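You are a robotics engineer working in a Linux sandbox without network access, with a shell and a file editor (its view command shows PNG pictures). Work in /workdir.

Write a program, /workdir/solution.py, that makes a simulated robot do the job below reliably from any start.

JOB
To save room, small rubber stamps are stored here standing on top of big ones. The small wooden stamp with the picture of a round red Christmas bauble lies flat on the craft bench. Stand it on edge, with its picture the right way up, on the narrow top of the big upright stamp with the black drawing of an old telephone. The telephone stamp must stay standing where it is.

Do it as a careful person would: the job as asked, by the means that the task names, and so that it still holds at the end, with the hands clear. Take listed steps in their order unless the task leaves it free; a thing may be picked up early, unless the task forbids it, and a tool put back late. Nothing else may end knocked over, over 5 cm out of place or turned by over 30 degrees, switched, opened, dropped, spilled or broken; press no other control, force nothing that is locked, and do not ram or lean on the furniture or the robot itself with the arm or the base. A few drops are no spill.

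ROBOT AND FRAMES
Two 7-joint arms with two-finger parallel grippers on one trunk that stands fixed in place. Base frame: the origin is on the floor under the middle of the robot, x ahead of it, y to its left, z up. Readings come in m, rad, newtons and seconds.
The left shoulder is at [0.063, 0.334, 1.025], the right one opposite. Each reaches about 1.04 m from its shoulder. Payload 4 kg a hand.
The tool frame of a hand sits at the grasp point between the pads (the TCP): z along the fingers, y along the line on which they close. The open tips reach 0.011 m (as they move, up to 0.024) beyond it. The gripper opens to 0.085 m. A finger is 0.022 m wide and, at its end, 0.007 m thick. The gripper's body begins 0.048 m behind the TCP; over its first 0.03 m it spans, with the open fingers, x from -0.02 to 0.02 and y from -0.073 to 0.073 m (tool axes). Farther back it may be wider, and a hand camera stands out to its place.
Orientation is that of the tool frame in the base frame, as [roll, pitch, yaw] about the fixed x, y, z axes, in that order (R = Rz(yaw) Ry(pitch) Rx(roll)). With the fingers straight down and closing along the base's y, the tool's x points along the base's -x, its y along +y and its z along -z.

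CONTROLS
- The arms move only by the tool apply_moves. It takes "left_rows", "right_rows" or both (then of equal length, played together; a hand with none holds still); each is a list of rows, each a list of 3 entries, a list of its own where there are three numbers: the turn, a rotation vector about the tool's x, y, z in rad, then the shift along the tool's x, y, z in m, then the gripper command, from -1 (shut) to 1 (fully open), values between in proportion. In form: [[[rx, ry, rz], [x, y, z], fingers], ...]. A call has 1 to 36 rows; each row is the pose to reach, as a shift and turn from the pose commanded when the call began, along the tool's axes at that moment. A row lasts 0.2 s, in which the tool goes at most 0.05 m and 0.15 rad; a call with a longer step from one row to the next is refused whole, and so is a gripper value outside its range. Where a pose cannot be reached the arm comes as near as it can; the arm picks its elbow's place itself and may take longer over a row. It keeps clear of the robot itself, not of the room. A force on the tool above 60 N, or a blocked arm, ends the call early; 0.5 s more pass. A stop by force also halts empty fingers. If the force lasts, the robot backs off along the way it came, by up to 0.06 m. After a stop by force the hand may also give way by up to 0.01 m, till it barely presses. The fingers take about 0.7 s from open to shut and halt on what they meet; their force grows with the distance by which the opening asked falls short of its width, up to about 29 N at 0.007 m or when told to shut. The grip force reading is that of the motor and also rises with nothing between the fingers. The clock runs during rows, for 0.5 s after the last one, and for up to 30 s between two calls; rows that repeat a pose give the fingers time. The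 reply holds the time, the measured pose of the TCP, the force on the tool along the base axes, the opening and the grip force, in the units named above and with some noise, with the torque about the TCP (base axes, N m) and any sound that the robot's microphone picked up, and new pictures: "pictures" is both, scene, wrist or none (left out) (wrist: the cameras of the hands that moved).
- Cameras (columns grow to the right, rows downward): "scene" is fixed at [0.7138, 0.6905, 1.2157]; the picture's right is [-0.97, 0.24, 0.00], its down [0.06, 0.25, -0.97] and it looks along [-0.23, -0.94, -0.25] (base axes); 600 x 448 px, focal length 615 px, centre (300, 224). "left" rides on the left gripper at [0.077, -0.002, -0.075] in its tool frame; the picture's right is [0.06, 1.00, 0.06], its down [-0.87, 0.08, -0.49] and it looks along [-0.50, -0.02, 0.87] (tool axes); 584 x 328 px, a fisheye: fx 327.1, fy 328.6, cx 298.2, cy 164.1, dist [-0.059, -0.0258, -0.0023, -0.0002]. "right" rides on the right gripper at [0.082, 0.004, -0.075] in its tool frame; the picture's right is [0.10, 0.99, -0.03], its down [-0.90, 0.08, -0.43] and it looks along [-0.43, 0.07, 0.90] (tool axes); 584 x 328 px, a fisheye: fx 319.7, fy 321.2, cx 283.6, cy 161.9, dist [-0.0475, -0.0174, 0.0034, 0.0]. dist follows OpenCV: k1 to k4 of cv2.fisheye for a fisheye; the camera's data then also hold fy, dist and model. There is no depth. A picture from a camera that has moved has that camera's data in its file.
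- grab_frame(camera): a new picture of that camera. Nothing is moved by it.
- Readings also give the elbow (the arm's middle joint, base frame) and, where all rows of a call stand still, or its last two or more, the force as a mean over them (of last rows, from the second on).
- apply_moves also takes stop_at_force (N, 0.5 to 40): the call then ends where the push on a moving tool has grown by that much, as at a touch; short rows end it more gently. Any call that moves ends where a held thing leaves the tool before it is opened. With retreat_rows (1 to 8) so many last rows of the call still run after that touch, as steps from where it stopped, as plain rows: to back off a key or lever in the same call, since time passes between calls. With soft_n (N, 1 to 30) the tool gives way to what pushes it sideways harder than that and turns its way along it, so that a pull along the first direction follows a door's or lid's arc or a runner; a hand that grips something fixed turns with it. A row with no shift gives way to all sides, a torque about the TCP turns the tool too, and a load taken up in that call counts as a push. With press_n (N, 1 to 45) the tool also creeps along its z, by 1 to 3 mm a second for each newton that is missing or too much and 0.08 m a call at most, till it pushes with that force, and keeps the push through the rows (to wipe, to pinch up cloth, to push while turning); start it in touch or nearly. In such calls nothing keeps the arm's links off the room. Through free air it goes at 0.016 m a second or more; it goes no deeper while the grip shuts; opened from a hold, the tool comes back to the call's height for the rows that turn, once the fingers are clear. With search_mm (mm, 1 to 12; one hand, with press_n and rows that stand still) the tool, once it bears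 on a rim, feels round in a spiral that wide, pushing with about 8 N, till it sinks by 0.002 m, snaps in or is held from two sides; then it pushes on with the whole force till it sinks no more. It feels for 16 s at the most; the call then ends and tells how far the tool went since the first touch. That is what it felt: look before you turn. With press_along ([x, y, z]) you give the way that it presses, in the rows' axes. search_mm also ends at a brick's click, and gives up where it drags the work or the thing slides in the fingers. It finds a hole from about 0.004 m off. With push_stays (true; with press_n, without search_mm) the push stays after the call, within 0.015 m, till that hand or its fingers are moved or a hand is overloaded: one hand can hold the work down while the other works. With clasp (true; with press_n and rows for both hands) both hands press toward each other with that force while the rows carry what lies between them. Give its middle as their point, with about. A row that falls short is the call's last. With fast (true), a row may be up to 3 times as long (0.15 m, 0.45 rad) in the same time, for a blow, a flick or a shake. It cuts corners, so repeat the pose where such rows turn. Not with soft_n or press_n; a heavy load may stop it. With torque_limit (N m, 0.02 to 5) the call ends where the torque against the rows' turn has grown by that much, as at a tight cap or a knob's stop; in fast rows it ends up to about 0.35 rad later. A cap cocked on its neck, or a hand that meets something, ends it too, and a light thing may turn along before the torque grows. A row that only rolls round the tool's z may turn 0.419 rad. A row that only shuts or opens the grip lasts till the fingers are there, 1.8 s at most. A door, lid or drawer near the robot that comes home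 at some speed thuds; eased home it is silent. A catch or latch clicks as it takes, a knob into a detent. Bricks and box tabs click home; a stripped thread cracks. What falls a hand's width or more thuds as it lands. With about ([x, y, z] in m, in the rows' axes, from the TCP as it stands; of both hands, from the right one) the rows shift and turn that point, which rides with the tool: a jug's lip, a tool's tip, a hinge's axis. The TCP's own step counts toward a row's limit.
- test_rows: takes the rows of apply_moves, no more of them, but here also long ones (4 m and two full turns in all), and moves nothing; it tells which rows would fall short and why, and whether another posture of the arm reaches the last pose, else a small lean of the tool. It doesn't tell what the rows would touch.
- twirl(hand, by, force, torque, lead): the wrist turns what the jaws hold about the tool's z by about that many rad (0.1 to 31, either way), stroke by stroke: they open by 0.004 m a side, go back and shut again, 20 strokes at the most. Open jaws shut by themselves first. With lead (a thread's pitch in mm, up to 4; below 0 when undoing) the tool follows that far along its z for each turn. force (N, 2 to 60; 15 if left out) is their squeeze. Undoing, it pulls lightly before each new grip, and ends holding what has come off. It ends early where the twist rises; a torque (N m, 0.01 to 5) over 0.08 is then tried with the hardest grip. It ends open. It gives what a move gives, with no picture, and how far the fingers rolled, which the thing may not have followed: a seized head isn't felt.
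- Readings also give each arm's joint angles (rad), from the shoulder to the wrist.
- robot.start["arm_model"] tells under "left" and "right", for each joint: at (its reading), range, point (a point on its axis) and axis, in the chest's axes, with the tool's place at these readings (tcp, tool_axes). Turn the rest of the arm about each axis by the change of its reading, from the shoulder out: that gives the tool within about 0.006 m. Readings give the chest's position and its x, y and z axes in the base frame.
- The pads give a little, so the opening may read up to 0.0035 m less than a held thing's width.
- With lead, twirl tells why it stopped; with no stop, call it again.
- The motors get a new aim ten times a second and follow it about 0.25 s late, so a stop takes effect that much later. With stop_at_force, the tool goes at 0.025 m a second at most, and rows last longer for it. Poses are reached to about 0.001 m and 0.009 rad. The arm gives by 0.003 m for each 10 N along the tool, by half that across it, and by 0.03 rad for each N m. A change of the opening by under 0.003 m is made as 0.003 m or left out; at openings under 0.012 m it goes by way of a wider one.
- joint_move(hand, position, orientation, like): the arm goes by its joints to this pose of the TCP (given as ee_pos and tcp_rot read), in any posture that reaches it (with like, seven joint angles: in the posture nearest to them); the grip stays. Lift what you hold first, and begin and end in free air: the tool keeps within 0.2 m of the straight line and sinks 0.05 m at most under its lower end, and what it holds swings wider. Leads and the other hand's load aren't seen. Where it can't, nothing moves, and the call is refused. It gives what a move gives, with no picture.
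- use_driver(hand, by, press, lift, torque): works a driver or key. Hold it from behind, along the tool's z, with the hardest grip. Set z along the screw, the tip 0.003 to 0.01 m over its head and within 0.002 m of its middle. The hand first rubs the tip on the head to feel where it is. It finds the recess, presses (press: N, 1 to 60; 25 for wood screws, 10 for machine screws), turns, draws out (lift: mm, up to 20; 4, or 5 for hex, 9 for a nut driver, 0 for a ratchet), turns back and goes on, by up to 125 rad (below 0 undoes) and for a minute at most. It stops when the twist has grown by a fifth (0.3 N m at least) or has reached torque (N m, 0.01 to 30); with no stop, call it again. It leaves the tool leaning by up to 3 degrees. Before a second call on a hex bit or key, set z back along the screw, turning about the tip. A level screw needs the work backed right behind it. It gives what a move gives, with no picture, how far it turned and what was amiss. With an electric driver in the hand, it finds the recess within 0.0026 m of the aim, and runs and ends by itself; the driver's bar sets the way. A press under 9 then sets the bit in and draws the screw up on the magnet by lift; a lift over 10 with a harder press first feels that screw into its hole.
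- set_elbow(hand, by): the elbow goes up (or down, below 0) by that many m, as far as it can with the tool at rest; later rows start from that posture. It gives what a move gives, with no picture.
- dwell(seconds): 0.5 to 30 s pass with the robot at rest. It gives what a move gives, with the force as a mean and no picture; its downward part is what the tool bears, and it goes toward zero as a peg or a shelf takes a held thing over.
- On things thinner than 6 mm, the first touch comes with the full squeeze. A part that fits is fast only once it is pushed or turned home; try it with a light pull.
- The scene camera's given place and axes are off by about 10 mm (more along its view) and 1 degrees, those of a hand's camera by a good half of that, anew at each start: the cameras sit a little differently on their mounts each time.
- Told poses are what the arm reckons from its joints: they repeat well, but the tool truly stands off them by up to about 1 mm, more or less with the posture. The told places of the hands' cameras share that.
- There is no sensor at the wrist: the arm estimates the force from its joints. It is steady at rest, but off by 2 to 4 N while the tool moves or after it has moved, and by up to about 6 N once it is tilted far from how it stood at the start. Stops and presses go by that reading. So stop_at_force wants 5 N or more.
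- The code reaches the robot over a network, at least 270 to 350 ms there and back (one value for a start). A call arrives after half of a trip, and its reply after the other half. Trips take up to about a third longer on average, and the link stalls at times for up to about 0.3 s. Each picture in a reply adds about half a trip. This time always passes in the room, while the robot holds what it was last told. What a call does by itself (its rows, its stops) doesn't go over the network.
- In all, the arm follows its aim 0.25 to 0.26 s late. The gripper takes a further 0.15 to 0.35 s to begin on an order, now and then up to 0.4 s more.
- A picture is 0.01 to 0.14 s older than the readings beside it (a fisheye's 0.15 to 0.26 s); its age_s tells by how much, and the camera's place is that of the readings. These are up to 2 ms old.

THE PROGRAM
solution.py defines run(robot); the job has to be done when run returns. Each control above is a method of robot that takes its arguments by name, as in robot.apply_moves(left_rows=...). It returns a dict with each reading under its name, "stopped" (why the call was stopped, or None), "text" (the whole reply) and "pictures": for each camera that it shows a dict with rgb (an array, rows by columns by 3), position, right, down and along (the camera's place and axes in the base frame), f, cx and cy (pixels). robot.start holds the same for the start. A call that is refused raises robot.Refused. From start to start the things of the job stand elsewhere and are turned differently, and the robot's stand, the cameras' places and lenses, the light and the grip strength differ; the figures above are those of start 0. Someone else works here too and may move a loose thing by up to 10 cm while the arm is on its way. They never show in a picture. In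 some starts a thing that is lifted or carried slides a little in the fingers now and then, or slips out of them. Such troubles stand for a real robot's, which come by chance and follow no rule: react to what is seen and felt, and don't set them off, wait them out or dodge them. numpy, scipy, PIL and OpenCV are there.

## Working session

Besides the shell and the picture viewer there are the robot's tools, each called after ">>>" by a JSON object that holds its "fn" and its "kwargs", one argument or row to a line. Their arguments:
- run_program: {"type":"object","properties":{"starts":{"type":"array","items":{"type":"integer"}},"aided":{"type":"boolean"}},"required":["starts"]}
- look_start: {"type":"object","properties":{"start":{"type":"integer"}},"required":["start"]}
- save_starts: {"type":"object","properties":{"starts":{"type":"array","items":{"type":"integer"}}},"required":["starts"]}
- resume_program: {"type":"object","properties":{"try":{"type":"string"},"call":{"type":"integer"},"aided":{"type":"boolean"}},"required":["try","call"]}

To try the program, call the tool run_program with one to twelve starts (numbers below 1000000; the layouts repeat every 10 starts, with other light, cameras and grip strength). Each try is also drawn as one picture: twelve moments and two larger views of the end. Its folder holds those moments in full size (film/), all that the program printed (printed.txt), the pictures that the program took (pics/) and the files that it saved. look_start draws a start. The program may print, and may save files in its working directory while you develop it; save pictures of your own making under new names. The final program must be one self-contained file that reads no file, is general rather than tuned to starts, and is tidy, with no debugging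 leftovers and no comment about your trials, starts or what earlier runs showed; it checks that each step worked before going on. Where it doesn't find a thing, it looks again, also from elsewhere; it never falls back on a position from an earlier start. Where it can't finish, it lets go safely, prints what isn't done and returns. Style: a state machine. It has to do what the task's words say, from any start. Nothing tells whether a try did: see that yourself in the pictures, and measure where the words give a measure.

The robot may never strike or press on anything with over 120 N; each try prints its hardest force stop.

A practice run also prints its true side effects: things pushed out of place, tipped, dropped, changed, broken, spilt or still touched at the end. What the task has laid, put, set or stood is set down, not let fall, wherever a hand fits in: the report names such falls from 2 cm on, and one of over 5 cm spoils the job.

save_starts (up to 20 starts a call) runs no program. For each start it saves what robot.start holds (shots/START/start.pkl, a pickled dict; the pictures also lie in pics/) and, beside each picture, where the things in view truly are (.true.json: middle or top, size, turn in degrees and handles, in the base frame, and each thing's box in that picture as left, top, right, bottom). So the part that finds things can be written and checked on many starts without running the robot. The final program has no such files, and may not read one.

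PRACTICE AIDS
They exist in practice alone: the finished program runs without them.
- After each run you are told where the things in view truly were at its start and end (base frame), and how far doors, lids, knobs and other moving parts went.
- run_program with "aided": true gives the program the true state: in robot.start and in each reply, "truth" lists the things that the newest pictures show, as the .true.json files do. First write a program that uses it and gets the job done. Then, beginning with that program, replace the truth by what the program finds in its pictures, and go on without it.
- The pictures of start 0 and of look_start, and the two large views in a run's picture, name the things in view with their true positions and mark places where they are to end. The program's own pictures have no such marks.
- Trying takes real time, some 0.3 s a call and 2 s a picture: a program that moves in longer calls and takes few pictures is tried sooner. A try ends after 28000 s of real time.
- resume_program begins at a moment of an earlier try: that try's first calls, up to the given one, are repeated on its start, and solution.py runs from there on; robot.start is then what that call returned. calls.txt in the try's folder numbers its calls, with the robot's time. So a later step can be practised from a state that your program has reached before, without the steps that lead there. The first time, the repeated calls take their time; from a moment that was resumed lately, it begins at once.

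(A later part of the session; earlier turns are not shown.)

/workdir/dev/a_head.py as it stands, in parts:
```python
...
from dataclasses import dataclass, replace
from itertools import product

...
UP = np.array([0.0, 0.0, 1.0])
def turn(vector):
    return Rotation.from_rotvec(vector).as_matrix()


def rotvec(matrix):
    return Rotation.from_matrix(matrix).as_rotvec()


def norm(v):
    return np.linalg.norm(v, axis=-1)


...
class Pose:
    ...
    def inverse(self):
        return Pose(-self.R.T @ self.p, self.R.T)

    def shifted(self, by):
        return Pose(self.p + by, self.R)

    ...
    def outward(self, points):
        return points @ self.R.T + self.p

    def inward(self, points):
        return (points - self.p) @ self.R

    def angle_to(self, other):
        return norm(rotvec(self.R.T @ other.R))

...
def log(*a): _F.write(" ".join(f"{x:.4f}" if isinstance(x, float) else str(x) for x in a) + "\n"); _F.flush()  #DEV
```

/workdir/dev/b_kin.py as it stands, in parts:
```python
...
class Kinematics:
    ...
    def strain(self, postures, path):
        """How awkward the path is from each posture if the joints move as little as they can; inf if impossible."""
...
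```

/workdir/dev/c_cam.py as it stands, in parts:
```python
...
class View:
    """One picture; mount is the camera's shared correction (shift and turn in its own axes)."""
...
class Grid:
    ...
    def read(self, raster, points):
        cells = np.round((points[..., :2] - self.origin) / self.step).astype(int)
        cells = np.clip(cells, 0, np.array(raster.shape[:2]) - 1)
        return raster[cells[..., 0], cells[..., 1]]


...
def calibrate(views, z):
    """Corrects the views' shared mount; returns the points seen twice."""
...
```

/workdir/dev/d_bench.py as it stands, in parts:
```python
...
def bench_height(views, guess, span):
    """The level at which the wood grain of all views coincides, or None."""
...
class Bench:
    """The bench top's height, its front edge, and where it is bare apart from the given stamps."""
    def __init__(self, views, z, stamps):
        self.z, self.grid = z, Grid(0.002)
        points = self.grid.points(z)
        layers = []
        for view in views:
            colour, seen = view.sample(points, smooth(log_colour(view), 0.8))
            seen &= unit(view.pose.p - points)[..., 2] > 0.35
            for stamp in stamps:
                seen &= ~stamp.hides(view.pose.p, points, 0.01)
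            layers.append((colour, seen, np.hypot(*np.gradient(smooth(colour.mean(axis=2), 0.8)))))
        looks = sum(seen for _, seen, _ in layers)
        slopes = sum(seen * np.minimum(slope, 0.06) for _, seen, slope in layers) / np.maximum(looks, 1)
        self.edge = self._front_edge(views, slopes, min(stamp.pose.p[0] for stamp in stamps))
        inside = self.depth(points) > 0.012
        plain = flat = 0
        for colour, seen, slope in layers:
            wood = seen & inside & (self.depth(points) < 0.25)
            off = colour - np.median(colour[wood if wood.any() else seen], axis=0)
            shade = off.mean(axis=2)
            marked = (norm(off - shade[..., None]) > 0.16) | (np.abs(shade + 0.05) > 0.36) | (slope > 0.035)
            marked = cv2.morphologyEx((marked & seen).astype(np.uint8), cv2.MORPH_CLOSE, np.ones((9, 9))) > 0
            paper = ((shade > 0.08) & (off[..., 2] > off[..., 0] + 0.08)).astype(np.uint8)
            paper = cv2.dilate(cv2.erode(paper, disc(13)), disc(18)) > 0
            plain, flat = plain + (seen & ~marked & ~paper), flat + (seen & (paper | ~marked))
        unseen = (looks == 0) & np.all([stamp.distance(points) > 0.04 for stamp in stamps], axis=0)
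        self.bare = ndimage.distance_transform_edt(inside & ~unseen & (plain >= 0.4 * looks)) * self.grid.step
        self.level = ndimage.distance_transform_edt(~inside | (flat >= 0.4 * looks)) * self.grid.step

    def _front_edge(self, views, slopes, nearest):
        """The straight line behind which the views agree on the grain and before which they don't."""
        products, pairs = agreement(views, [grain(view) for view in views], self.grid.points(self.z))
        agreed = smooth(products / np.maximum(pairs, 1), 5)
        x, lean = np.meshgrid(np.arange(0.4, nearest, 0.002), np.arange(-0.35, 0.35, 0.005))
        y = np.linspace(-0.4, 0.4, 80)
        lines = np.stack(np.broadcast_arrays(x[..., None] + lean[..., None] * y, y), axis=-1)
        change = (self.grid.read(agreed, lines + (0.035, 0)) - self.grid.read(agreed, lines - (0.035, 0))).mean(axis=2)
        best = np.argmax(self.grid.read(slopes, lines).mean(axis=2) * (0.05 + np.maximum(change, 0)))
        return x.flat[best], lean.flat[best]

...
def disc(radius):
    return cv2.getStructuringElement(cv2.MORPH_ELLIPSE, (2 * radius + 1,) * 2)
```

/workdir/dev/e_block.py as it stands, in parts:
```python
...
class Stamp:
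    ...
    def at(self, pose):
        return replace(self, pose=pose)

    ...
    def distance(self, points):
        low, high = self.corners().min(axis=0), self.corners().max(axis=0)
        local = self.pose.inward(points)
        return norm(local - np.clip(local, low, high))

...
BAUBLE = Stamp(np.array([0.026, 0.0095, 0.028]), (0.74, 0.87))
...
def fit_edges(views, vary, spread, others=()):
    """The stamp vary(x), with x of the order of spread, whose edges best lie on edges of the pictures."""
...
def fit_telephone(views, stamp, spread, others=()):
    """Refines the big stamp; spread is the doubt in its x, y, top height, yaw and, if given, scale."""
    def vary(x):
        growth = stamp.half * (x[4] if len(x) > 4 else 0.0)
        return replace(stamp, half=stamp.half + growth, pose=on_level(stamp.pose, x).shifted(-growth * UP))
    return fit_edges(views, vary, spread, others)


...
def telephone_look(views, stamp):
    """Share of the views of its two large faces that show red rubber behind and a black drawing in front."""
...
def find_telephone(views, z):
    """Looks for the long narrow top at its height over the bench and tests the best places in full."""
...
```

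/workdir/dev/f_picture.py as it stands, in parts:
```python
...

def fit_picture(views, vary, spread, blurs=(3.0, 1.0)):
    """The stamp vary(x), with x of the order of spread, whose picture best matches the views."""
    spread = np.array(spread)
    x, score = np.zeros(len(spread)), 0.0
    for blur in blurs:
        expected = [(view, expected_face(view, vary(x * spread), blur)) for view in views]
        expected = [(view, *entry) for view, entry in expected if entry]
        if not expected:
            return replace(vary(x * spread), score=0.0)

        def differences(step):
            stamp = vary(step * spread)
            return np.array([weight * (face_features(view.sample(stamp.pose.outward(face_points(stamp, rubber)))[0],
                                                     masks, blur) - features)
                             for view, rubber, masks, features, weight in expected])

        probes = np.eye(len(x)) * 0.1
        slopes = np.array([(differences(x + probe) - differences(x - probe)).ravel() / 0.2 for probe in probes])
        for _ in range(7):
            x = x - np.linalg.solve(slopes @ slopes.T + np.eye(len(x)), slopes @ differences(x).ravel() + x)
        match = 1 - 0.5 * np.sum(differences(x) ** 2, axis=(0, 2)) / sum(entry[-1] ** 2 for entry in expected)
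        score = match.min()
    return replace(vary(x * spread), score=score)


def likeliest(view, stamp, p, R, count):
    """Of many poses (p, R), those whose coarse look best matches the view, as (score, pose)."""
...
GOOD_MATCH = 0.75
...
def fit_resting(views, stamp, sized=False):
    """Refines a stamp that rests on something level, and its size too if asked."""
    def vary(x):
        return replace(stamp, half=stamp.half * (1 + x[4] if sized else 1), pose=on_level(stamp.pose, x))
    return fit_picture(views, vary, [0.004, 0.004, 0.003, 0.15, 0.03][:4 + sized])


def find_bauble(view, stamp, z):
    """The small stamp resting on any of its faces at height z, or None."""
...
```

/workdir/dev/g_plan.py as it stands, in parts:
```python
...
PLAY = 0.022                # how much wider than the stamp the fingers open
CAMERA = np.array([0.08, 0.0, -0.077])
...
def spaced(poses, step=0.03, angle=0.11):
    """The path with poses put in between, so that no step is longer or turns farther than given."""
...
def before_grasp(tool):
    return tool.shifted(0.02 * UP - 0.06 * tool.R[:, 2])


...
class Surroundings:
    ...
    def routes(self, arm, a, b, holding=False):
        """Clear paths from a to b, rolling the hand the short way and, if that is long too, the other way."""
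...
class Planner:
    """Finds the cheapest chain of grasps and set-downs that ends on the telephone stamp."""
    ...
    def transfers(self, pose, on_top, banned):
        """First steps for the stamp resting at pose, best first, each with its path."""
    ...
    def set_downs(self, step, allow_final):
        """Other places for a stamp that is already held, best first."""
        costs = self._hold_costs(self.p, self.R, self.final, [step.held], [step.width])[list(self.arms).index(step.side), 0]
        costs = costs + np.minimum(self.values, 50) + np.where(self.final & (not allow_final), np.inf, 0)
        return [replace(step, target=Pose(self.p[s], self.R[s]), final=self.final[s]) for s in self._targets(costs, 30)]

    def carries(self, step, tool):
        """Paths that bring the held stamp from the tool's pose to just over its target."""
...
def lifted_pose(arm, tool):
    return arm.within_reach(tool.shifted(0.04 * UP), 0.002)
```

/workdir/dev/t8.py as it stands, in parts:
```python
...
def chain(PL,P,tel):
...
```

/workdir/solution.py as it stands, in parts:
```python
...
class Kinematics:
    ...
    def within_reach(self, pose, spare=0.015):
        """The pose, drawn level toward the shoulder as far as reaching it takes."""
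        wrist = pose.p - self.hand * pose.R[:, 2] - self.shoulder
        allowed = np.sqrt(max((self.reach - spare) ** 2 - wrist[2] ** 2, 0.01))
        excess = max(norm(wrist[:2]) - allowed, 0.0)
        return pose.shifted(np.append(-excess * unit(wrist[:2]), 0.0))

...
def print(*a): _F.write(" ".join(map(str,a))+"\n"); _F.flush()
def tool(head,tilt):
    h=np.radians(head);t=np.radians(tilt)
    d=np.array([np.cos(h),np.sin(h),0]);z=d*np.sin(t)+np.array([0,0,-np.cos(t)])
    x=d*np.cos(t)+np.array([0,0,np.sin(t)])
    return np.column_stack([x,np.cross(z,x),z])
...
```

View /workdir/m1.png

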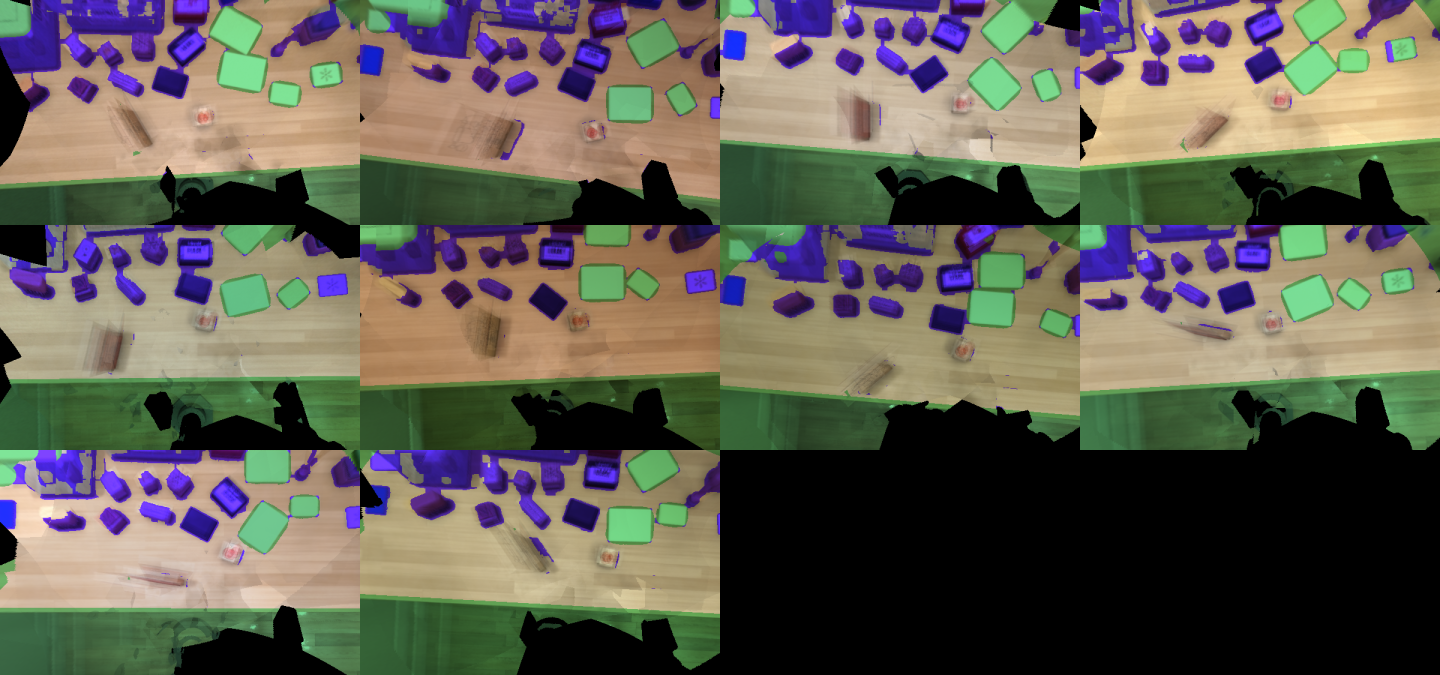

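```bash
cd /workdir/dev; python3 - <<'EOF'
s=open('d_bench.py').read()
a=s.index("        unseen = (looks == 0)");b=s.index("    def _front_edge")
s=s[:a]+'''        apart = np.min([stamp.distance(points) for stamp in stamps], axis=0)

        def distance_to(marked):
            solid = cv2.morphologyEx((marked & (apart > 0.008)).astype(np.uint8), cv2.MORPH_OPEN, disc(3))
            return ndimage.distance_transform_edt(solid == 0) * self.grid.step

        self.bare = distance_to(~inside | (plain < 0.4 * looks) | (looks == 0) & (apart > 0.04))
        self.level = distance_to(inside & (flat < 0.4 * looks))

'''+s[b:]
open('d_bench.py','w').write(s)
s=open('f_picture.py').read()
s=s.replace("blurs=(3.0, 1.0)","blurs=(4.0, 2.0, 1.0)")
open('f_picture.py','w').write(s)
EOF
cat > h_hand.py <<'EOF'
from g_plan import *  #DEV


# ---------------------------------------------------------------------------------------------
# One arm of the robot
# ---------------------------------------------------------------------------------------------

FULL_OPENING = 0.085
REC = []  #DEV


class Hindered(Exception):
    """A move could not be made, or ended before its goal."""


def tool_turn(heading, tilt):
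    """Fingers tilted from straight down toward the heading, camera on the upper side."""
    return turn(heading * UP) @ turn([0, -tilt, 0]) @ np.diag([1.0, -1.0, -1.0])


class Arm(Kinematics):
    """Moves one arm, and keeps its camera's correction and its own measure of the surroundings."""

    def __init__(self, robot, side):
        super().__init__(robot.start, side)
        self.robot, self.side, self.reply = robot, side, robot.start
        self.mount = np.zeros(6)
        self.grip = 1.0
        self.surroundings = None
        self.parked = False

    @property
    def pose(self):
        return Pose(np.array(self.reply[self.side + "_ee_pos"]),
                    Rotation.from_euler("xyz", self.reply[self.side + "_tcp_rot"]).as_matrix())

    @property
    def joints(self):
        return np.array(self.reply[self.side + "_joint angles"])

    @property
    def opening(self):
        return self.reply[self.side + "_gripper_width"]

    def is_at(self, pose, within=0.006):
        return norm(self.pose.p - pose.p) < within and self.pose.angle_to(pose) < 8 * within

    def _rows(self, path):
        steps = [self.pose.inverse() @ pose for pose in path]
        return {self.side + "_rows": [[rotvec(step.R).tolist(), step.p.tolist(), self.grip] for step in steps]}

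    def _play(self, path, **options):
        self.reply = self.robot.apply_moves(**self._rows(path), **options)
        r = self.reply; log("   ", r["t"], self.side[0], len(path), "err", np.round((self.pose.p - path[-1].p) * 1000, 1), round(float(self.pose.angle_to(path[-1])), 3), "F", r[self.side + "_force"], "w", self.opening, r["stopped"] or "", [l for l in r["text"].split("\n") if not l.startswith(("t:", "left_", "right_", "chest"))] or "")  #DEV

    def follow(self, path, **options):
        """Goes along a path whose steps each fit into a row."""
        for first in range(0, len(path), 34):
            part = spaced([self.pose] + path[first:first + 34], 0.045, 0.14)[1:37] or [self.pose]
            self._play(part, **options)
            if self.reply["stopped"] or not self.is_at(part[-1]):
                raise Hindered(self.reply["stopped"] or "the arm fell short")

    def can_follow(self, path):
        picks = np.unique(np.linspace(0, len(path) - 1, 36).round().astype(int))
        reply = self.robot.test_rows(**self._rows([path[i] for i in picks]))
        log("    test", reply["text"][:200])  #DEV
        return not any("fall short" in key for key in reply)

    def touch_down(self, by):
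        """Lowers the hand slowly by up to that much; tells whether it met something."""
        self._play(spaced([self.pose, self.pose.shifted(-by * UP)], max(0.0005, by / 30))[1:], stop_at_force=6)
        return bool(self.reply["stopped"])

    def set_opening(self, opening):
        self.grip = float(np.clip(2 * opening / FULL_OPENING - 1, -1, 1))
        self._play([self.pose] * 3)

    def look(self):
        self._play([self.pose], pictures="wrist")
        pictures = self.reply["pictures"]
        if self.side not in pictures:
            pictures = self.robot.grab_frame(camera=self.side)["pictures"]
        REC.append(dict(side=self.side, reply=self.reply, pic=pictures[self.side], mount=self.mount, state=STATE[0]))  #DEV
        TRUTH.update({t["name"]: t for t in self.reply.get("truth", [])})  #DEV
        return View(pictures[self.side], self.mount, self.pose, self.opening)

    def viewpoint(self, point, aside, tilt, distance, lowest):
        """A pose that shows the point; aside turns the view from the shoulder's line toward the other arm."""
        line = point - self.shoulder
        R = tool_turn(np.arctan2(line[1], line[0]) - self.outside * np.radians(aside), np.radians(tilt))
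        sight = R @ np.array([-0.43, 0.0, 0.9])
        nearest = point - R @ CAMERA
        return self.within_reach(Pose(nearest - sight * max(distance, (nearest[2] - lowest) / sight[2]), R))

    def travel(self, surroundings, goal, onward=()):
        """Brings the empty hand to the goal, in a posture from which it can follow the onward path."""
        self.parked = False
        for route in surroundings.routes(self, self.pose, goal):
            if self.strain([self.joints], route + list(onward))[0] < 0.25 and self.can_follow(route):
                return self.follow(route)
        safe = surroundings.bench.z + 0.26 if surroundings.bench else max(self.pose.p[2], goal.p[2])
        here, there = (self.within_reach(pose.shifted(max(safe - pose.p[2], 0) * UP), 0.03)
                       for pose in (self.pose, goal))
        up, down = (next(surroundings.routes(self, *ends), None) for ends in ((self.pose, here), (there, goal)))
        if up is None or down is None:
            raise Hindered("there is no clear way")
        postures = self.postures(there)
        costs = self.strain(postures, down + list(onward)) + 0.02 * norm(postures - self.joints)
        if not np.isfinite(costs.min()):
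            raise Hindered("no posture suits the way")
        if self.pose.p[2] < safe - 0.01:
            self.follow(up)
        for best in np.argsort(costs)[:min(3, np.isfinite(costs).sum())]:
            try:
                self.reply = self.robot.joint_move(
                    hand=self.side, position=there.p.tolist(), like=postures[best].tolist(),
                    orientation=Rotation.from_matrix(there.R).as_euler("xyz").tolist())
            except self.robot.Refused as e:  #DEV
                log("REFUSED", e); continue  #DEV
            except self.robot.Refused:
                continue
            log("    joint_move", self.reply["t"], postures[best].round(2), self.joints.round(2), costs[best], self.reply["stopped"])  #DEV
            if self.is_at(there):
                return self.follow(down)
        raise Hindered("the arm could not change its posture")

    def park(self, surroundings):
        if not self.parked:
            place = self.shoulder + (0.48, 0.14 * self.outside, 0.18)
            self.travel(surroundings, Pose(place, tool_turn(0.2 * self.outside, 0.5)))
            self.parked = True
STATE = [None]; TRUTH = {}  #DEV
def terr(st, name="bauble stamp"):  #DEV
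    t = TRUTH.get(name); P = st.pose; c = P.outward(np.array([0, .0025, 0]))  #DEV
    s = f"[{len(REC) - 1}] {name[:3]} {c.round(4)} yaw {np.degrees(np.arctan2(P.R[1, 0], P.R[0, 0])):.1f} tilt {np.degrees(np.arccos(np.clip(P.R[2, 2], -1, 1))):.1f} w {st.half[0] * 2000:.1f} score {st.score:.2f}"  #DEV
    REC[-1].setdefault("fits", []).append((name, P.p, P.R, st.half))  #DEV
    return s + (f" | ERR {np.round((c - t['centre']) * 1000, 1)} true {t['yaw']} {t['tilt']}" if t else "")  #DEV
EOF
cat > i_job.py <<'EOF'
from h_hand import *  #DEV


# ---------------------------------------------------------------------------------------------
# The job, as a state machine: each state is a method that returns the next state
# ---------------------------------------------------------------------------------------------

# Views of the bench from afar: ahead of and inward from the shoulder (m), turn aside and tilt (degrees).
OVERVIEWS = (((0.66, 0.08, -20, 40), (0.68, 0.27, 0, 25), (0.70, 0.41, 30, 55)),
             ((0.62, 0.55, 25, 50), (0.80, 0.40, -20, 55), (0.55, 0.30, 0, 25), (0.72, -0.10, -10, 45)))
# Views of one thing from nearby: turn aside and tilt (degrees).
CLOSE_UPS = ((35, 60), (0, 35), (-35, 60))
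MOST_SETBACKS = 14
MOST_TRANSFERS = 14


class Job:
    def __init__(self, robot):
        self.robot = robot
        self.arms = {side: Arm(robot, side) for side in ("right", "left")}
        self.arm = self.arms["right"]
        self.surroundings = Surroundings()
        self.views = []
        self.stamp = BAUBLE
        self.sized = False
        self.planner = self.step = None
        self.holding = False
        self.banned = set()
        self.setbacks = self.transfers = 0
        self.trouble = "nothing was tried"

    def run(self):
        state = self.survey
        while state:
            STATE[0] = state.__name__; log("STATE", state.__name__, self.arm.side, "cpu %.1f" % time.process_time())  #DEV
            try:
                state = state()
            except (Hindered, self.robot.Refused) as reason:
                state = self.setback(str(reason), self.recover)

    def setback(self, reason, state):
        """Counts a step that didn't work, and goes on with the given state unless there were too many."""
        print("Setback:", reason)
        log("SETBACK", reason)  #DEV
        self.trouble = reason
        self.setbacks += 1
        return state if self.setbacks <= MOST_SETBACKS else self.give_up

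    # ----- helpers -----

    @property
    def other_arm(self):
        return next(arm for arm in self.arms.values() if arm is not self.arm)

    def use(self, arm):
        self.arm = arm
        self.other_arm.park(self.surroundings)
        self.surroundings = arm.surroundings or self.surroundings

    def views_from(self, poses):
        """Pictures from those of the poses that the arm can get to."""
        for pose in poses:
            try:
                self.arm.travel(self.surroundings, pose)
            except Hindered:
                if self.arm.reply["stopped"]:
                    raise
                continue
            yield self.arm.look()

    def overviews(self, group):
        arm, bench = self.arm, self.surroundings.bench
        z = bench.z if bench else arm.shoulder[2] - 0.16
        points = [np.append(arm.shoulder[:2] + (ahead, -inward * arm.outside), z) for ahead, inward, _, _ in group]
        return self.views_from(arm.viewpoint(point, *view[2:], 0.38, z + 0.22) for point, view in zip(points, group))

    def close_ups(self, point, angles):
        lowest = self.surroundings.bench.z + 0.14
        return self.views_from(self.arm.viewpoint(point, aside, tilt, 0.2, lowest) for aside, tilt in angles)

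    def top_height(self):
        telephone = self.surroundings.telephone
        return telephone.pose.p[2] + telephone.half[2]

    def is_on_top(self):
        return self.stamp.pose.p[2] > self.top_height()

    def holds_stamp(self):
        return abs(self.arm.opening + 0.0015 - self.step.width) < 0.005

    def see_in_hand(self):
        """Measures how the stamp sits between the fingers; returns the picture."""
        view = self.arm.look()
        if not self.holds_stamp():
            raise Hindered("the small stamp is no longer held")
        seen = fit_held(view, self.stamp, self.step.held)
        if seen is None:
            raise Hindered("the small stamp can't be made out between the fingers")
        d = view.tool.inverse() @ seen.pose; log("  held", np.round((d.p - self.step.held.p) * 1000, 1), np.degrees(rotvec(d.R @ self.step.held.R.T)).round(1), terr(seen))  #DEV
        self.stamp, self.step.held = seen, view.tool.inverse() @ seen.pose
        return view

    def withdraw(self):
        """Backs the open hand away from the stamp."""
        here = self.arm.pose
        self.arm.follow(spaced([here, self.arm.within_reach(before_grasp(here), 0.002)], 0.012))

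    # ----- states -----

    def survey(self):
        """Finds the bench and the telephone stamp with this arm's camera, and corrects that camera."""
        arm, views = self.arm, []
        self.use(arm)
        z = self.surroundings.bench.z if self.surroundings.bench else arm.shoulder[2] - 0.16
        for group in OVERVIEWS:
            views += self.overviews(group)
            if len(views) < 2:
                continue
            calibrate(views, z)
            level = bench_height(views, z, 0.12)
            telephone = level and find_telephone(views, level)
            if not telephone:
                continue
            self.surroundings = Surroundings(self.surroundings.bench or Bench(views, level, [telephone]), telephone)
            views += self.close_ups(telephone.pose.p + telephone.half[2] * UP, CLOSE_UPS)
            calibrate(views, level)
            z = bench_height(views, level, 0.02) or level
            telephone = fit_telephone(views, telephone, [0.004, 0.004, 0.003, 0.03, 0.02])
            telephone = fit_telephone(views, telephone, [0.001, 0.001, 0.001, 0.01, 0.01])
            log("  ", terr(telephone, "telephone stamp"), telephone_look(views, telephone), arm.mount * 1000)  #DEV
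            if telephone.score > 0.3 and telephone_look(views, telephone) > 0.6:
                self.surroundings = arm.surroundings = Surroundings(Bench(views, z, [telephone]), telephone)
                self.views = self.views[-6:] + views
                return self.locate
        self.arm = self.other_arm
        return self.setback("the upright telephone stamp was not found", self.survey)

    def locate(self):
        """Finds the small stamp on the bench, and measures it from two sides."""
        z = self.surroundings.bench.z
        if self.stamp.pose is None:
            sources = [reversed(self.views)]
        else:
            sources = [[self.arm.look()], self.close_ups(np.append(self.stamp.pose.p[:2], z), CLOSE_UPS)]
        for view in chain(*sources, *map(self.overviews, OVERVIEWS)):
            glimpse = find_bauble(view, self.stamp, z)
            if glimpse is None:
                continue
            log("  glimpse", terr(glimpse))  #DEV
            views = list(self.close_ups(glimpse.pose.p, ((-30, 55), (30, 55))))
            found = fit_resting(views, glimpse, not self.sized)
            log("  located", terr(found))  #DEV
            self.stamp = self.stamp.at(glimpse.pose)
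            if found.score < GOOD_MATCH:
                return self.setback("the small stamp is not where it was seen", self.locate)
            self.stamp, self.sized = found, True
            self.surroundings.bench = Bench(self.views + views, z, [self.surroundings.telephone, found])
            return self.plan
        self.use(self.other_arm)
        return self.setback("the small stamp was not found", self.survey)

    def plan(self):
        """Chooses the next grasp and set-down."""
        self.transfers += 1
        arm_costs = {side: 0.0 if arm.surroundings else 0.3 for side, arm in self.arms.items()}
        self.planner = Planner(self.arms, arm_costs, self.surroundings, self.stamp)
        self.step = next(self.planner.transfers(self.stamp.pose, self.is_on_top(), self.banned), None)
        if self.step is None or self.transfers > MOST_TRANSFERS:
            self.banned.clear()
            return self.setback("no way was found to take the small stamp and stand it up", self.locate)
        st = self.step; log("  plan", st.side, st.grasp, st.cost, st.final, st.target.p, (self.stamp.pose @ st.held.inverse()).R[:, 2], (st.target @ st.held.inverse()).R[:, 2])  #DEV
        self.use(self.arms[self.step.side])
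        return self.approach if self.arm.surroundings else self.survey

    def approach(self):
        """Brings the open hand in front of the stamp and makes sure that it still lies there."""
        arm, step = self.arm, self.step
        arm.set_opening(step.width + PLAY)
        arm.travel(self.surroundings, step.path[0], step.path)
        seen = fit_resting([arm.look()], self.stamp)
        log("  before grasp", terr(seen))  #DEV
        if seen.score < GOOD_MATCH or norm(seen.pose.p - self.stamp.pose.p) > 0.008:
            return self.setback("the small stamp has moved", self.locate)
        self.stamp = seen
        if not arm.can_follow(step.path):
            self.banned.add((step.side, step.grasp))
            return self.setback("the arm can't follow the planned way", self.plan)
        return self.grasp

    def grasp(self):
        arm, step = self.arm, self.step
        self.banned.add((step.side, step.grasp))
        arm.follow(spaced([arm.pose, self.stamp.pose @ step.held.inverse()], 0.005), stop_at_force=10)
        arm.set_opening(0.0)
        if not self.holds_stamp():
            raise Hindered("the fingers did not close on the small stamp")
        self.holding = True
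        self.banned.clear()
        return self.lift

    def lift(self):
        self.arm.follow(spaced([self.arm.pose, lifted_pose(self.arm, self.arm.pose)], 0.012))
        self.see_in_hand()
        return self.carry

    def carry(self):
        """Carries the stamp to just over its target, or over another if it now sits too differently for that."""
        arm = self.arm
        for step in [self.step] + self.planner.set_downs(self.step, bool(arm.surroundings)):
            if step.final and not arm.surroundings:
                continue
            for path in self.planner.carries(step, arm.pose):
                if np.isfinite(arm.strain([arm.joints], path)[0]) and arm.can_follow(path):
                    self.step = step
                    arm.follow(spaced(path, 0.02, 0.11))
                    return self.lower
        return self.setback("there is no way to set the small stamp down as it is held", self.give_up)

    def lower(self):
        """Lines the stamp up over its target by sight and lowers it until it bears."""
        arm, step = self.arm, self.step
        for _ in range(5):
            view = self.see_in_hand()
            if step.final:
                known = self.surroundings.telephone
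                seen = fit_telephone([view], known, [0.001, 0.001, 0.001, 0.005], [self.stamp])
                log("  tel now", np.round(known.pose.inward(seen.pose.p) * 1000, 1), terr(seen, "telephone stamp"))  #DEV
            over = step.target.shifted(0.005 * UP)
            if norm(self.stamp.pose.p - over.p) < 0.0015 and self.stamp.pose.angle_to(over) < 0.025:
                break
            arm.follow(spaced([arm.pose, over @ step.held.inverse()], 0.006, 0.05))
        gap = self.stamp.pose.p[2] - step.target.p[2]
        touched = arm.touch_down(gap + 0.003)
        self.see_in_hand()  #DEV
        log("  touched", touched, "gap", (arm.pose @ step.held).p[2] - step.target.p[2])  #DEV
        return self.release

    def release(self):
        arm, step = self.arm, self.step
        self.stamp = self.stamp.at(step.target)
        arm.set_opening(step.width + 0.006)
        self.holding = False
        arm.set_opening(step.width + PLAY)
        self.withdraw()
        return self.check

    def check(self):
        """Looks whether the stamp stayed as it was set down."""
        seen = fit_resting([self.arm.look()], self.stamp)
        log("  after release", terr(seen))  #DEV
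        if seen.score < GOOD_MATCH:
            return self.setback("the small stamp did not stay as it was set down", self.locate)
        self.stamp = seen
        return self.finish if self.step.final else self.plan

    def finish(self):
        self.arm.travel(self.surroundings, self.arm.within_reach(self.arm.pose.shifted(0.06 * UP - 0.06 * self.arm.pose.R[:, 2])))
        print("Done: the bauble stamp stands upright on the telephone stamp.")

    def recover(self):
        """Gets the hand free after a move that went wrong."""
        if self.holding and self.holds_stamp():
            return self.lift
        self.holding = False
        self.arm.set_opening(FULL_OPENING)
        if self.surroundings.bench and self.arm.pose.p[2] < self.surroundings.bench.z + 0.15:
            self.withdraw()
        return self.locate if self.arm.surroundings else self.survey

    def give_up(self):
        print("Not done: the bauble stamp does not stand on the telephone stamp;", self.trouble)


def run(robot):
    try: Job(robot).run()  #DEV
    finally: pickle.dump((robot.start, REC), open("rec.pkl", "wb"))  #DEV
    return  #DEV
    Job(robot).run()
EOF
cat >> f_picture.py <<'EOF'


def fit_held(view, stamp, held):
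    """The stamp between the fingers, where it may have slid and turned from the pose held; None if unclear."""
    def vary_from(pose):
        return lambda x: stamp.at(view.tool @ Pose(pose.p + x[:3], turn(x[3:]) @ pose.R))

    spread = [0.002, 0.001, 0.002, 0.01, 0.05, 0.01]
    best = fit_picture([view], vary_from(held), spread)
    if best.score < 0.85:
        slides = np.array(list(product(*[np.arange(-0.018, 0.019, 0.003)] * 2, np.arange(-0.8, 0.81, 0.1))))
        p = view.tool.outward(held.p + np.insert(slides[:, :2], 1, 0, axis=1))
        R = view.tool.R @ turn(np.outer(slides[:, 2], (0, 1, 0))) @ held.R
        for _, pose in likeliest(view, stamp, p, R, 3):
            best = max(best, fit_picture([view], vary_from(view.tool.inverse() @ pose), spread), key=lambda s: s.score)
    if best.score > GOOD_MATCH:
        return best
    best = fit_edges([view], vary_from(held), [0.003, 0.0005, 0.003, 0.005, 0.08, 0.005])
    return best if best.score > 0.25 else None
EOF
sed -i 's/^from itertools import product/from itertools import chain, product/' a_head.py
cat > build.sh <<'EOF'
#!/bin/bash
# build.sh dev|final [extra files]
cd /workdir/dev; m=$1; shift
if [ $m = final ]; then cat [a-i]_*.py "$@" | grep -v '#DEV$' > ../solution.py
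else cat [a-i]_*.py "$@" | grep -v '^from [a-i]_.*#DEV$' > ../solution.py; fi
python3 -m py_compile ../solution.py; rm -rf ../__pycache__
EOF
./build.sh dev
```

```text
(no output)
```

>>> {"fn": "run_program", "kwargs": {
  "starts": [3],
  "aided": true
}}

```text
start 3: the program ran to its end; ended at 215 s after 106 calls; force stops 0; side effects: none; picture: runs/005_start3/film.png
truly, at the start (base frame, m): bauble stamp middle [0.809, -0.065, 0.866], turned -96.0 degrees; telephone stamp middle [0.711, 0.159, 0.897], turned -45.0 degrees
truly, at the end (base frame, m): bauble stamp middle [0.71, 0.157, 0.968], turned -45.0 degrees; telephone stamp middle [0.711, 0.159, 0.897], turned -45.0 degrees; lamp head middle [0.8, -0.725, 1.048], turned to 0.0 degrees (shut -80.0, open 20.0); ink pad middle [0.928, -0.014, 0.862], turned -61.0 degrees; greeting stamp middle [0.931, 0.209, 0.866], turned -91.0 degrees
truly, parts that move: lamp head turns from -80 (shut) to 20 (open) degrees: 0 at the start, 0 to 0 on the way, 0 at the end
Setback: the small stamp is not where it was seen
Done: the bauble stamp stands upright on the telephone stamp.
```

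```bash
cd /workdir; grep -v "test " runs/005_start3/dev.txt | awk '/^STATE/{s=$2} !( /^    / && (s=="survey"||s=="locate"))' | grep -v " [rl] 1 err" | cut -c1-210; grep "test " runs/005_start3/dev.txt | sort | uniq -c
```

```text
STATE survey right cpu 0.4
bench 0.8543 0.3925
tel [(0.53, [0.711, 0.156]), (0.53, [0.711, 0.156]), (0.09, [0.71, 0.157]), (0.09, [0.71, 0.156]), (0.08, [0.625, 0.239])]
bench 0.8544 0.3777
   [5] tel [0.711  0.1583 0.8961] yaw -45.2 tilt 0.0 w 125.9 score 0.52 | ERR [-0.  -0.7 -0.9] true -45.0 0 1.0000 [-1.584   1.0498  4.7058 -3.0675  3.1823 -8.7388]
STATE locate right cpu 8.7
  glimpse [5] bau [ 0.8127 -0.0694  0.8618] yaw -96.2 tilt 90.0 w 52.0 score 0.95 | ERR [ 3.7 -4.4 -4.2] true -96.0 90
  located [7] bau [ 0.8103 -0.0661  0.8633] yaw -97.2 tilt 90.0 w 51.7 score 0.75 | ERR [ 1.3 -1.1 -2.7] true -96.0 90
SETBACK the small stamp is not where it was seen
STATE locate right cpu 9.2
  glimpse [8] bau [ 0.8107 -0.0635  0.8612] yaw -96.2 tilt 90.0 w 52.0 score 0.97 | ERR [ 1.7  1.5 -4.8] true -96.0 90
  located [10] bau [ 0.8093 -0.0654  0.8657] yaw -96.2 tilt 90.0 w 51.0 score 0.96 | ERR [ 0.3 -0.4 -0.3] true -96.0 90
STATE plan right cpu 11.5
  plan right 30 2.7313 False [ 0.72   -0.12    0.8687] [ 0.497  -0.0543 -0.866 ] [ 0.     0.5   -0.866]
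STATE approach right cpu 13.3
    85.7000 r 3 err [0.  0.  0.1] 0.0000 F [-3.3, 1.1, -2.8] w 0.0732  ["right joints allow a turn about the tool's z of: [4.887, -3.142]"]
    89.2000 r 12 err [ 0.4 -0.1  0.2] 0.0060 F [-0.8, -1.1, -1.2] w 0.0732  ["right joints allow a turn about the tool's z of: [2.793, -4.014]"]
  before grasp [11] bau [ 0.8087 -0.0658  0.8663] yaw -96.2 tilt 90.0 w 51.0 score 0.97 | ERR [-0.3 -0.8  0.3] true -96.0 90
STATE grasp right cpu 13.5
    95.1000 r 16 err [ 0.4 -0.5  0.3] 0.0030 F [-1.4, 1.7, -0.2] w 0.0732  ["right joints allow a turn about the tool's z of: [2.793, -4.014]"]
    97.8000 r 3 err [-0.3  0.1  0.2] 0.0000 F [-1.5, 1.6, -0.4] w 0.0520  ["right joints allow a turn about the tool's z of: [2.793, -4.014]"]
STATE lift right cpu 13.5
    99.4000 r 4 err [-0.1  0.1  0.2] 0.0020 F [-1.8, -0.1, -1.1] w 0.0520  ["right joints allow a turn about the tool's z of: [2.793, -4.014]"]
  held [-0.9  0.7  0.9] [ 0.1 -1.3  0.3] [12] bau [ 0.8084 -0.0666  0.9052] yaw -96.4 tilt 91.1 w 51.0 score 0.94 | ERR [-0.6 -0.6 -0.8] true -96.0 90
STATE carry right cpu 13.7
    105.6000 r 19 err [ 0.4 -0.2 -0.2] 0.0050 F [0.2, -0.2, -0.8] w 0.0520  ["right joints allow a turn about the tool's z of: [4.712, -1.92]"]
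STATE lower right cpu 13.7
  held [-0.   0.1 -0.6] [-0.3  0.1 -0.1] [13] bau [ 0.7202 -0.12    0.9065] yaw -0.1 tilt 89.9 w 51.0 score 0.96 | ERR [ 0.2 -1.  -0.5] true 0.0 89
    108.9000 r 6 err [-0.4 -0.5 -0.6] 0.0050 F [0.0, 1.3, -1.6] w 0.0520  ["right joints allow a turn about the tool's z of: [4.887, -1.92]"]
  held [-0.2 -0.1  0.4] [-0.2 -0.3 -0.1] [14] bau [ 0.7198 -0.12    0.8711] yaw -0.1 tilt 90.2 w 51.0 score 0.96 | ERR [ 0.8 -1.  -0.9] true 0.0 89
    114.6000 r 16 err [-0.3 -0.2  2.9] 0.0020 F [0.2, 0.4, 0.6] w 0.0520 stopped in row 16 (right hand): the force on the tool changed by as much as was asked; the commanded pose now lies on the row's line, as 
  held [ 0.3  0.2 -0.2] [ 0.1  0.4 -0.1] [15] bau [ 0.7198 -0.12    0.8665] yaw -0.1 tilt 89.8 w 51.0 score 0.96 | ERR [ 0.8 -1.  -0.5] true 0.0 89
  touched True gap 0.0003
STATE release right cpu 14.2
    117.7000 r 3 err [0. 0. 0.] 0.0000 F [0.2, 0.3, -0.2] w 0.0576  ["right joints allow a turn about the tool's z of: [4.887, -1.92]"]
    119.7000 r 3 err [0. 0. 0.] 0.0000 F [0.2, 0.3, -0.2] w 0.0736  ["right joints allow a turn about the tool's z of: [4.887, -1.92]"]
    121.9000 r 7 err [ 0.9  0.2 -0.1] 0.0000 F [-1.3, 0.7, -1.4] w 0.0736  ["right joints allow a turn about the tool's z of: [4.712, -1.92]"]
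STATE check right cpu 14.2
  after release [16] bau [ 0.7196 -0.1201  0.8662] yaw -0.1 tilt 90.0 w 51.0 score 0.98 | ERR [ 0.6 -1.1  0.2] true 0.0 90
STATE plan right cpu 14.3
  plan left 50 1.4156 True [0.7085 0.1558 0.9662] [-0.0007 -0.766  -0.6428] [ 0.4564  0.4526 -0.766 ]
    130.1000 r 20 err [ 1.5 -1.5  0.6] 0.0050 F [-1.8, 0.4, -1.5] w 0.0736  ["right joints allow a turn about the tool's z of: [3.142, -2.967]"]
STATE survey left cpu 16.1
bench 0.8544 0.4153
tel [(0.28, [0.709, 0.158]), (0.2, [0.709, 0.158]), (0.11, [0.577, 0.486]), (0.09, [0.572, 0.489]), (0.04, [0.644, -0.303])]
bench 0.8542 0.4148
   [22] tel [0.7112 0.1581 0.8963] yaw -45.5 tilt 0.0 w 125.3 score 0.52 | ERR [ 0.2 -0.9 -0.7] true -45.0 0 1.0000 [-1.8752 -3.5387  2.0708  2.1489 -3.7038  5.4837]
STATE locate left cpu 22.4
  glimpse [23] bau [ 0.7197 -0.1205  0.8657] yaw -0.3 tilt 90.0 w 51.0 score 0.93 | ERR [ 0.7 -1.5 -0.3] true 0.0 90
  located [25] bau [ 0.7196 -0.1201  0.8658] yaw -0.2 tilt 90.0 w 51.0 score 0.95 | ERR [ 0.6 -1.1 -0.2] true 0.0 90
STATE plan left cpu 25.6
  plan left 50 1.1203 True [0.7087 0.1557 0.9662] [-0.0022 -0.766  -0.6428] [ 0.4583  0.4507 -0.766 ]
STATE approach left cpu 27.6
    178.8000 l 3 err [0. 0. 0.] 0.0000 F [-3.0, 1.3, 0.4] w 0.0732  ["left joints allow a turn about the tool's z of: [2.967, -4.887]"]
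    181.4000 l 6 err [ 0.2  0.1 -0.5] 0.0050 F [-1.9, 0.3, 0.7] w 0.0732  ["left joints allow a turn about the tool's z of: [1.92, -4.712]"]
  before grasp [26] bau [ 0.7187 -0.1193  0.866 ] yaw -0.0 tilt 90.0 w 51.0 score 0.97 | ERR [-0.3 -0.3  0. ] true 0.0 90
STATE grasp left cpu 27.7
    186.9000 l 15 err [ 0.2  0.2 -1.1] 0.0040 F [-0.5, -1.5, 0.9] w 0.0732  ["left joints allow a turn about the tool's z of: [1.92, -4.712]"]
    189.1000 l 3 err [-0.1  0.2  0.6] 0.0020 F [-0.5, -0.4, 2.0] w 0.0520  ["left joints allow a turn about the tool's z of: [1.92, -4.712]"]
STATE lift left cpu 27.7
    190.7000 l 4 err [-0.3 -0.7  0.6] 0.0020 F [-2.3, 1.3, 0.7] w 0.0520  ["left joints allow a turn about the tool's z of: [1.92, -4.538]"]
  held [0.6 0.6 0.9] [0.  0.9 0.2] [27] bau [ 0.7182 -0.1205  0.9058] yaw -0.2 tilt 91.1 w 51.0 score 0.96 | ERR [-0.8 -0.5 -0.2] true 0.0 90
STATE carry left cpu 27.9
    196.9000 l 19 err [-0.3 -0.3  0.5] 0.0050 F [-1.2, 1.1, 1.6] w 0.0520  ["left joints allow a turn about the tool's z of: [1.571, -5.411]"]
STATE lower left cpu 28.0
  held [ 0.1 -0.2 -0.2] [0.2 0.5 0.1] [28] bau [0.7103 0.1574 0.9912] yaw -45.5 tilt 0.7 w 51.0 score 0.96 | ERR [0.3 0.4 0.2] true -45.0 1
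  tel now [-1.   0.7  1.7] [28] tel [0.711  0.1593 0.898 ] yaw -45.4 tilt 0.0 w 125.3 score 0.47 | ERR [0.  0.3 1. ] true -45.0 0
    199.8000 l 4 err [-0.2 -0.4 -0.1] 0.0060 F [-1.6, 1.2, 0.8] w 0.0520  ["left joints allow a turn about the tool's z of: [1.745, -5.411]"]
  held [-0.3  0.2  0.3] [ 0.  -0.1  0.1] [29] bau [0.7104 0.1576 0.9713] yaw -45.7 tilt 0.4 w 51.0 score 0.96 | ERR [0.4 0.6 0.3] true -45.0 2
  tel now [-1.   1.   1.4] [29] tel [0.7112 0.1596 0.8977] yaw -45.3 tilt 0.0 w 125.3 score 0.46 | ERR [0.2 0.6 0.7] true -45.0 0
    204.4000 l 17 err [0.3 0.1 4.9] 0.0020 F [-2.3, 2.8, 3.3] w 0.0520 stopped in row 12 (left hand): the force on the tool changed by as much as was asked; the commanded pose now lies on the row's line, as far
  held [ 0.3 -0.1 -0.2] [ 0.  -0.1 -0. ] [30] bau [0.7105 0.1574 0.9681] yaw -45.7 tilt 0.5 w 51.0 score 0.96 | ERR [0.5 0.4 0.1] true -45.0 2
  touched True gap 0.0018
STATE release left cpu 28.4
    207.3000 l 3 err [0.1 0.  0. ] 0.0020 F [-1.9, 2.6, 2.9] w 0.0576  ["left joints allow a turn about the tool's z of: [1.745, -5.411]"]
    209.1000 l 3 err [0. 0. 0.] 0.0000 F [-2.0, 2.6, 2.6] w 0.0736  ["left joints allow a turn about the tool's z of: [1.745, -5.411]"]
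    211.3000 l 7 err [-1.1 -0.1 -0.3] 0.0020 F [-0.4, 1.1, 1.2] w 0.0736  ["left joints allow a turn about the tool's z of: [1.571, -5.411]"]
STATE check left cpu 28.4
  after release [31] bau [0.7107 0.1569 0.9684] yaw -45.2 tilt 0.0 w 51.0 score 0.97 | ERR [ 0.7 -0.1  0.4] true -45.0 0
STATE finish left cpu 28.6
    214.9000 l 6 err [-0.3 -0.1  0. ] 0.0000 F [-1.4, 2.2, 1.3] w 0.0736  ["left joints allow a turn about the tool's z of: [1.396, -5.061]"]
     24     test every row is in reach
      1     test left hand would fall short: row 34, 35, 36 (row 34: joint 6, 7 at its end (1 is at the shoulder); short by 0.006 m and 3.037 rad; another posture of the arm reaches the last pose)
      1     test right hand would fall short: row 34, 35, 36 (row 34: joint 6, 7 at its end (1 is at the shoulder); short by 0.004 m and 2.513 rad; another posture of the arm reaches the last pose)
```

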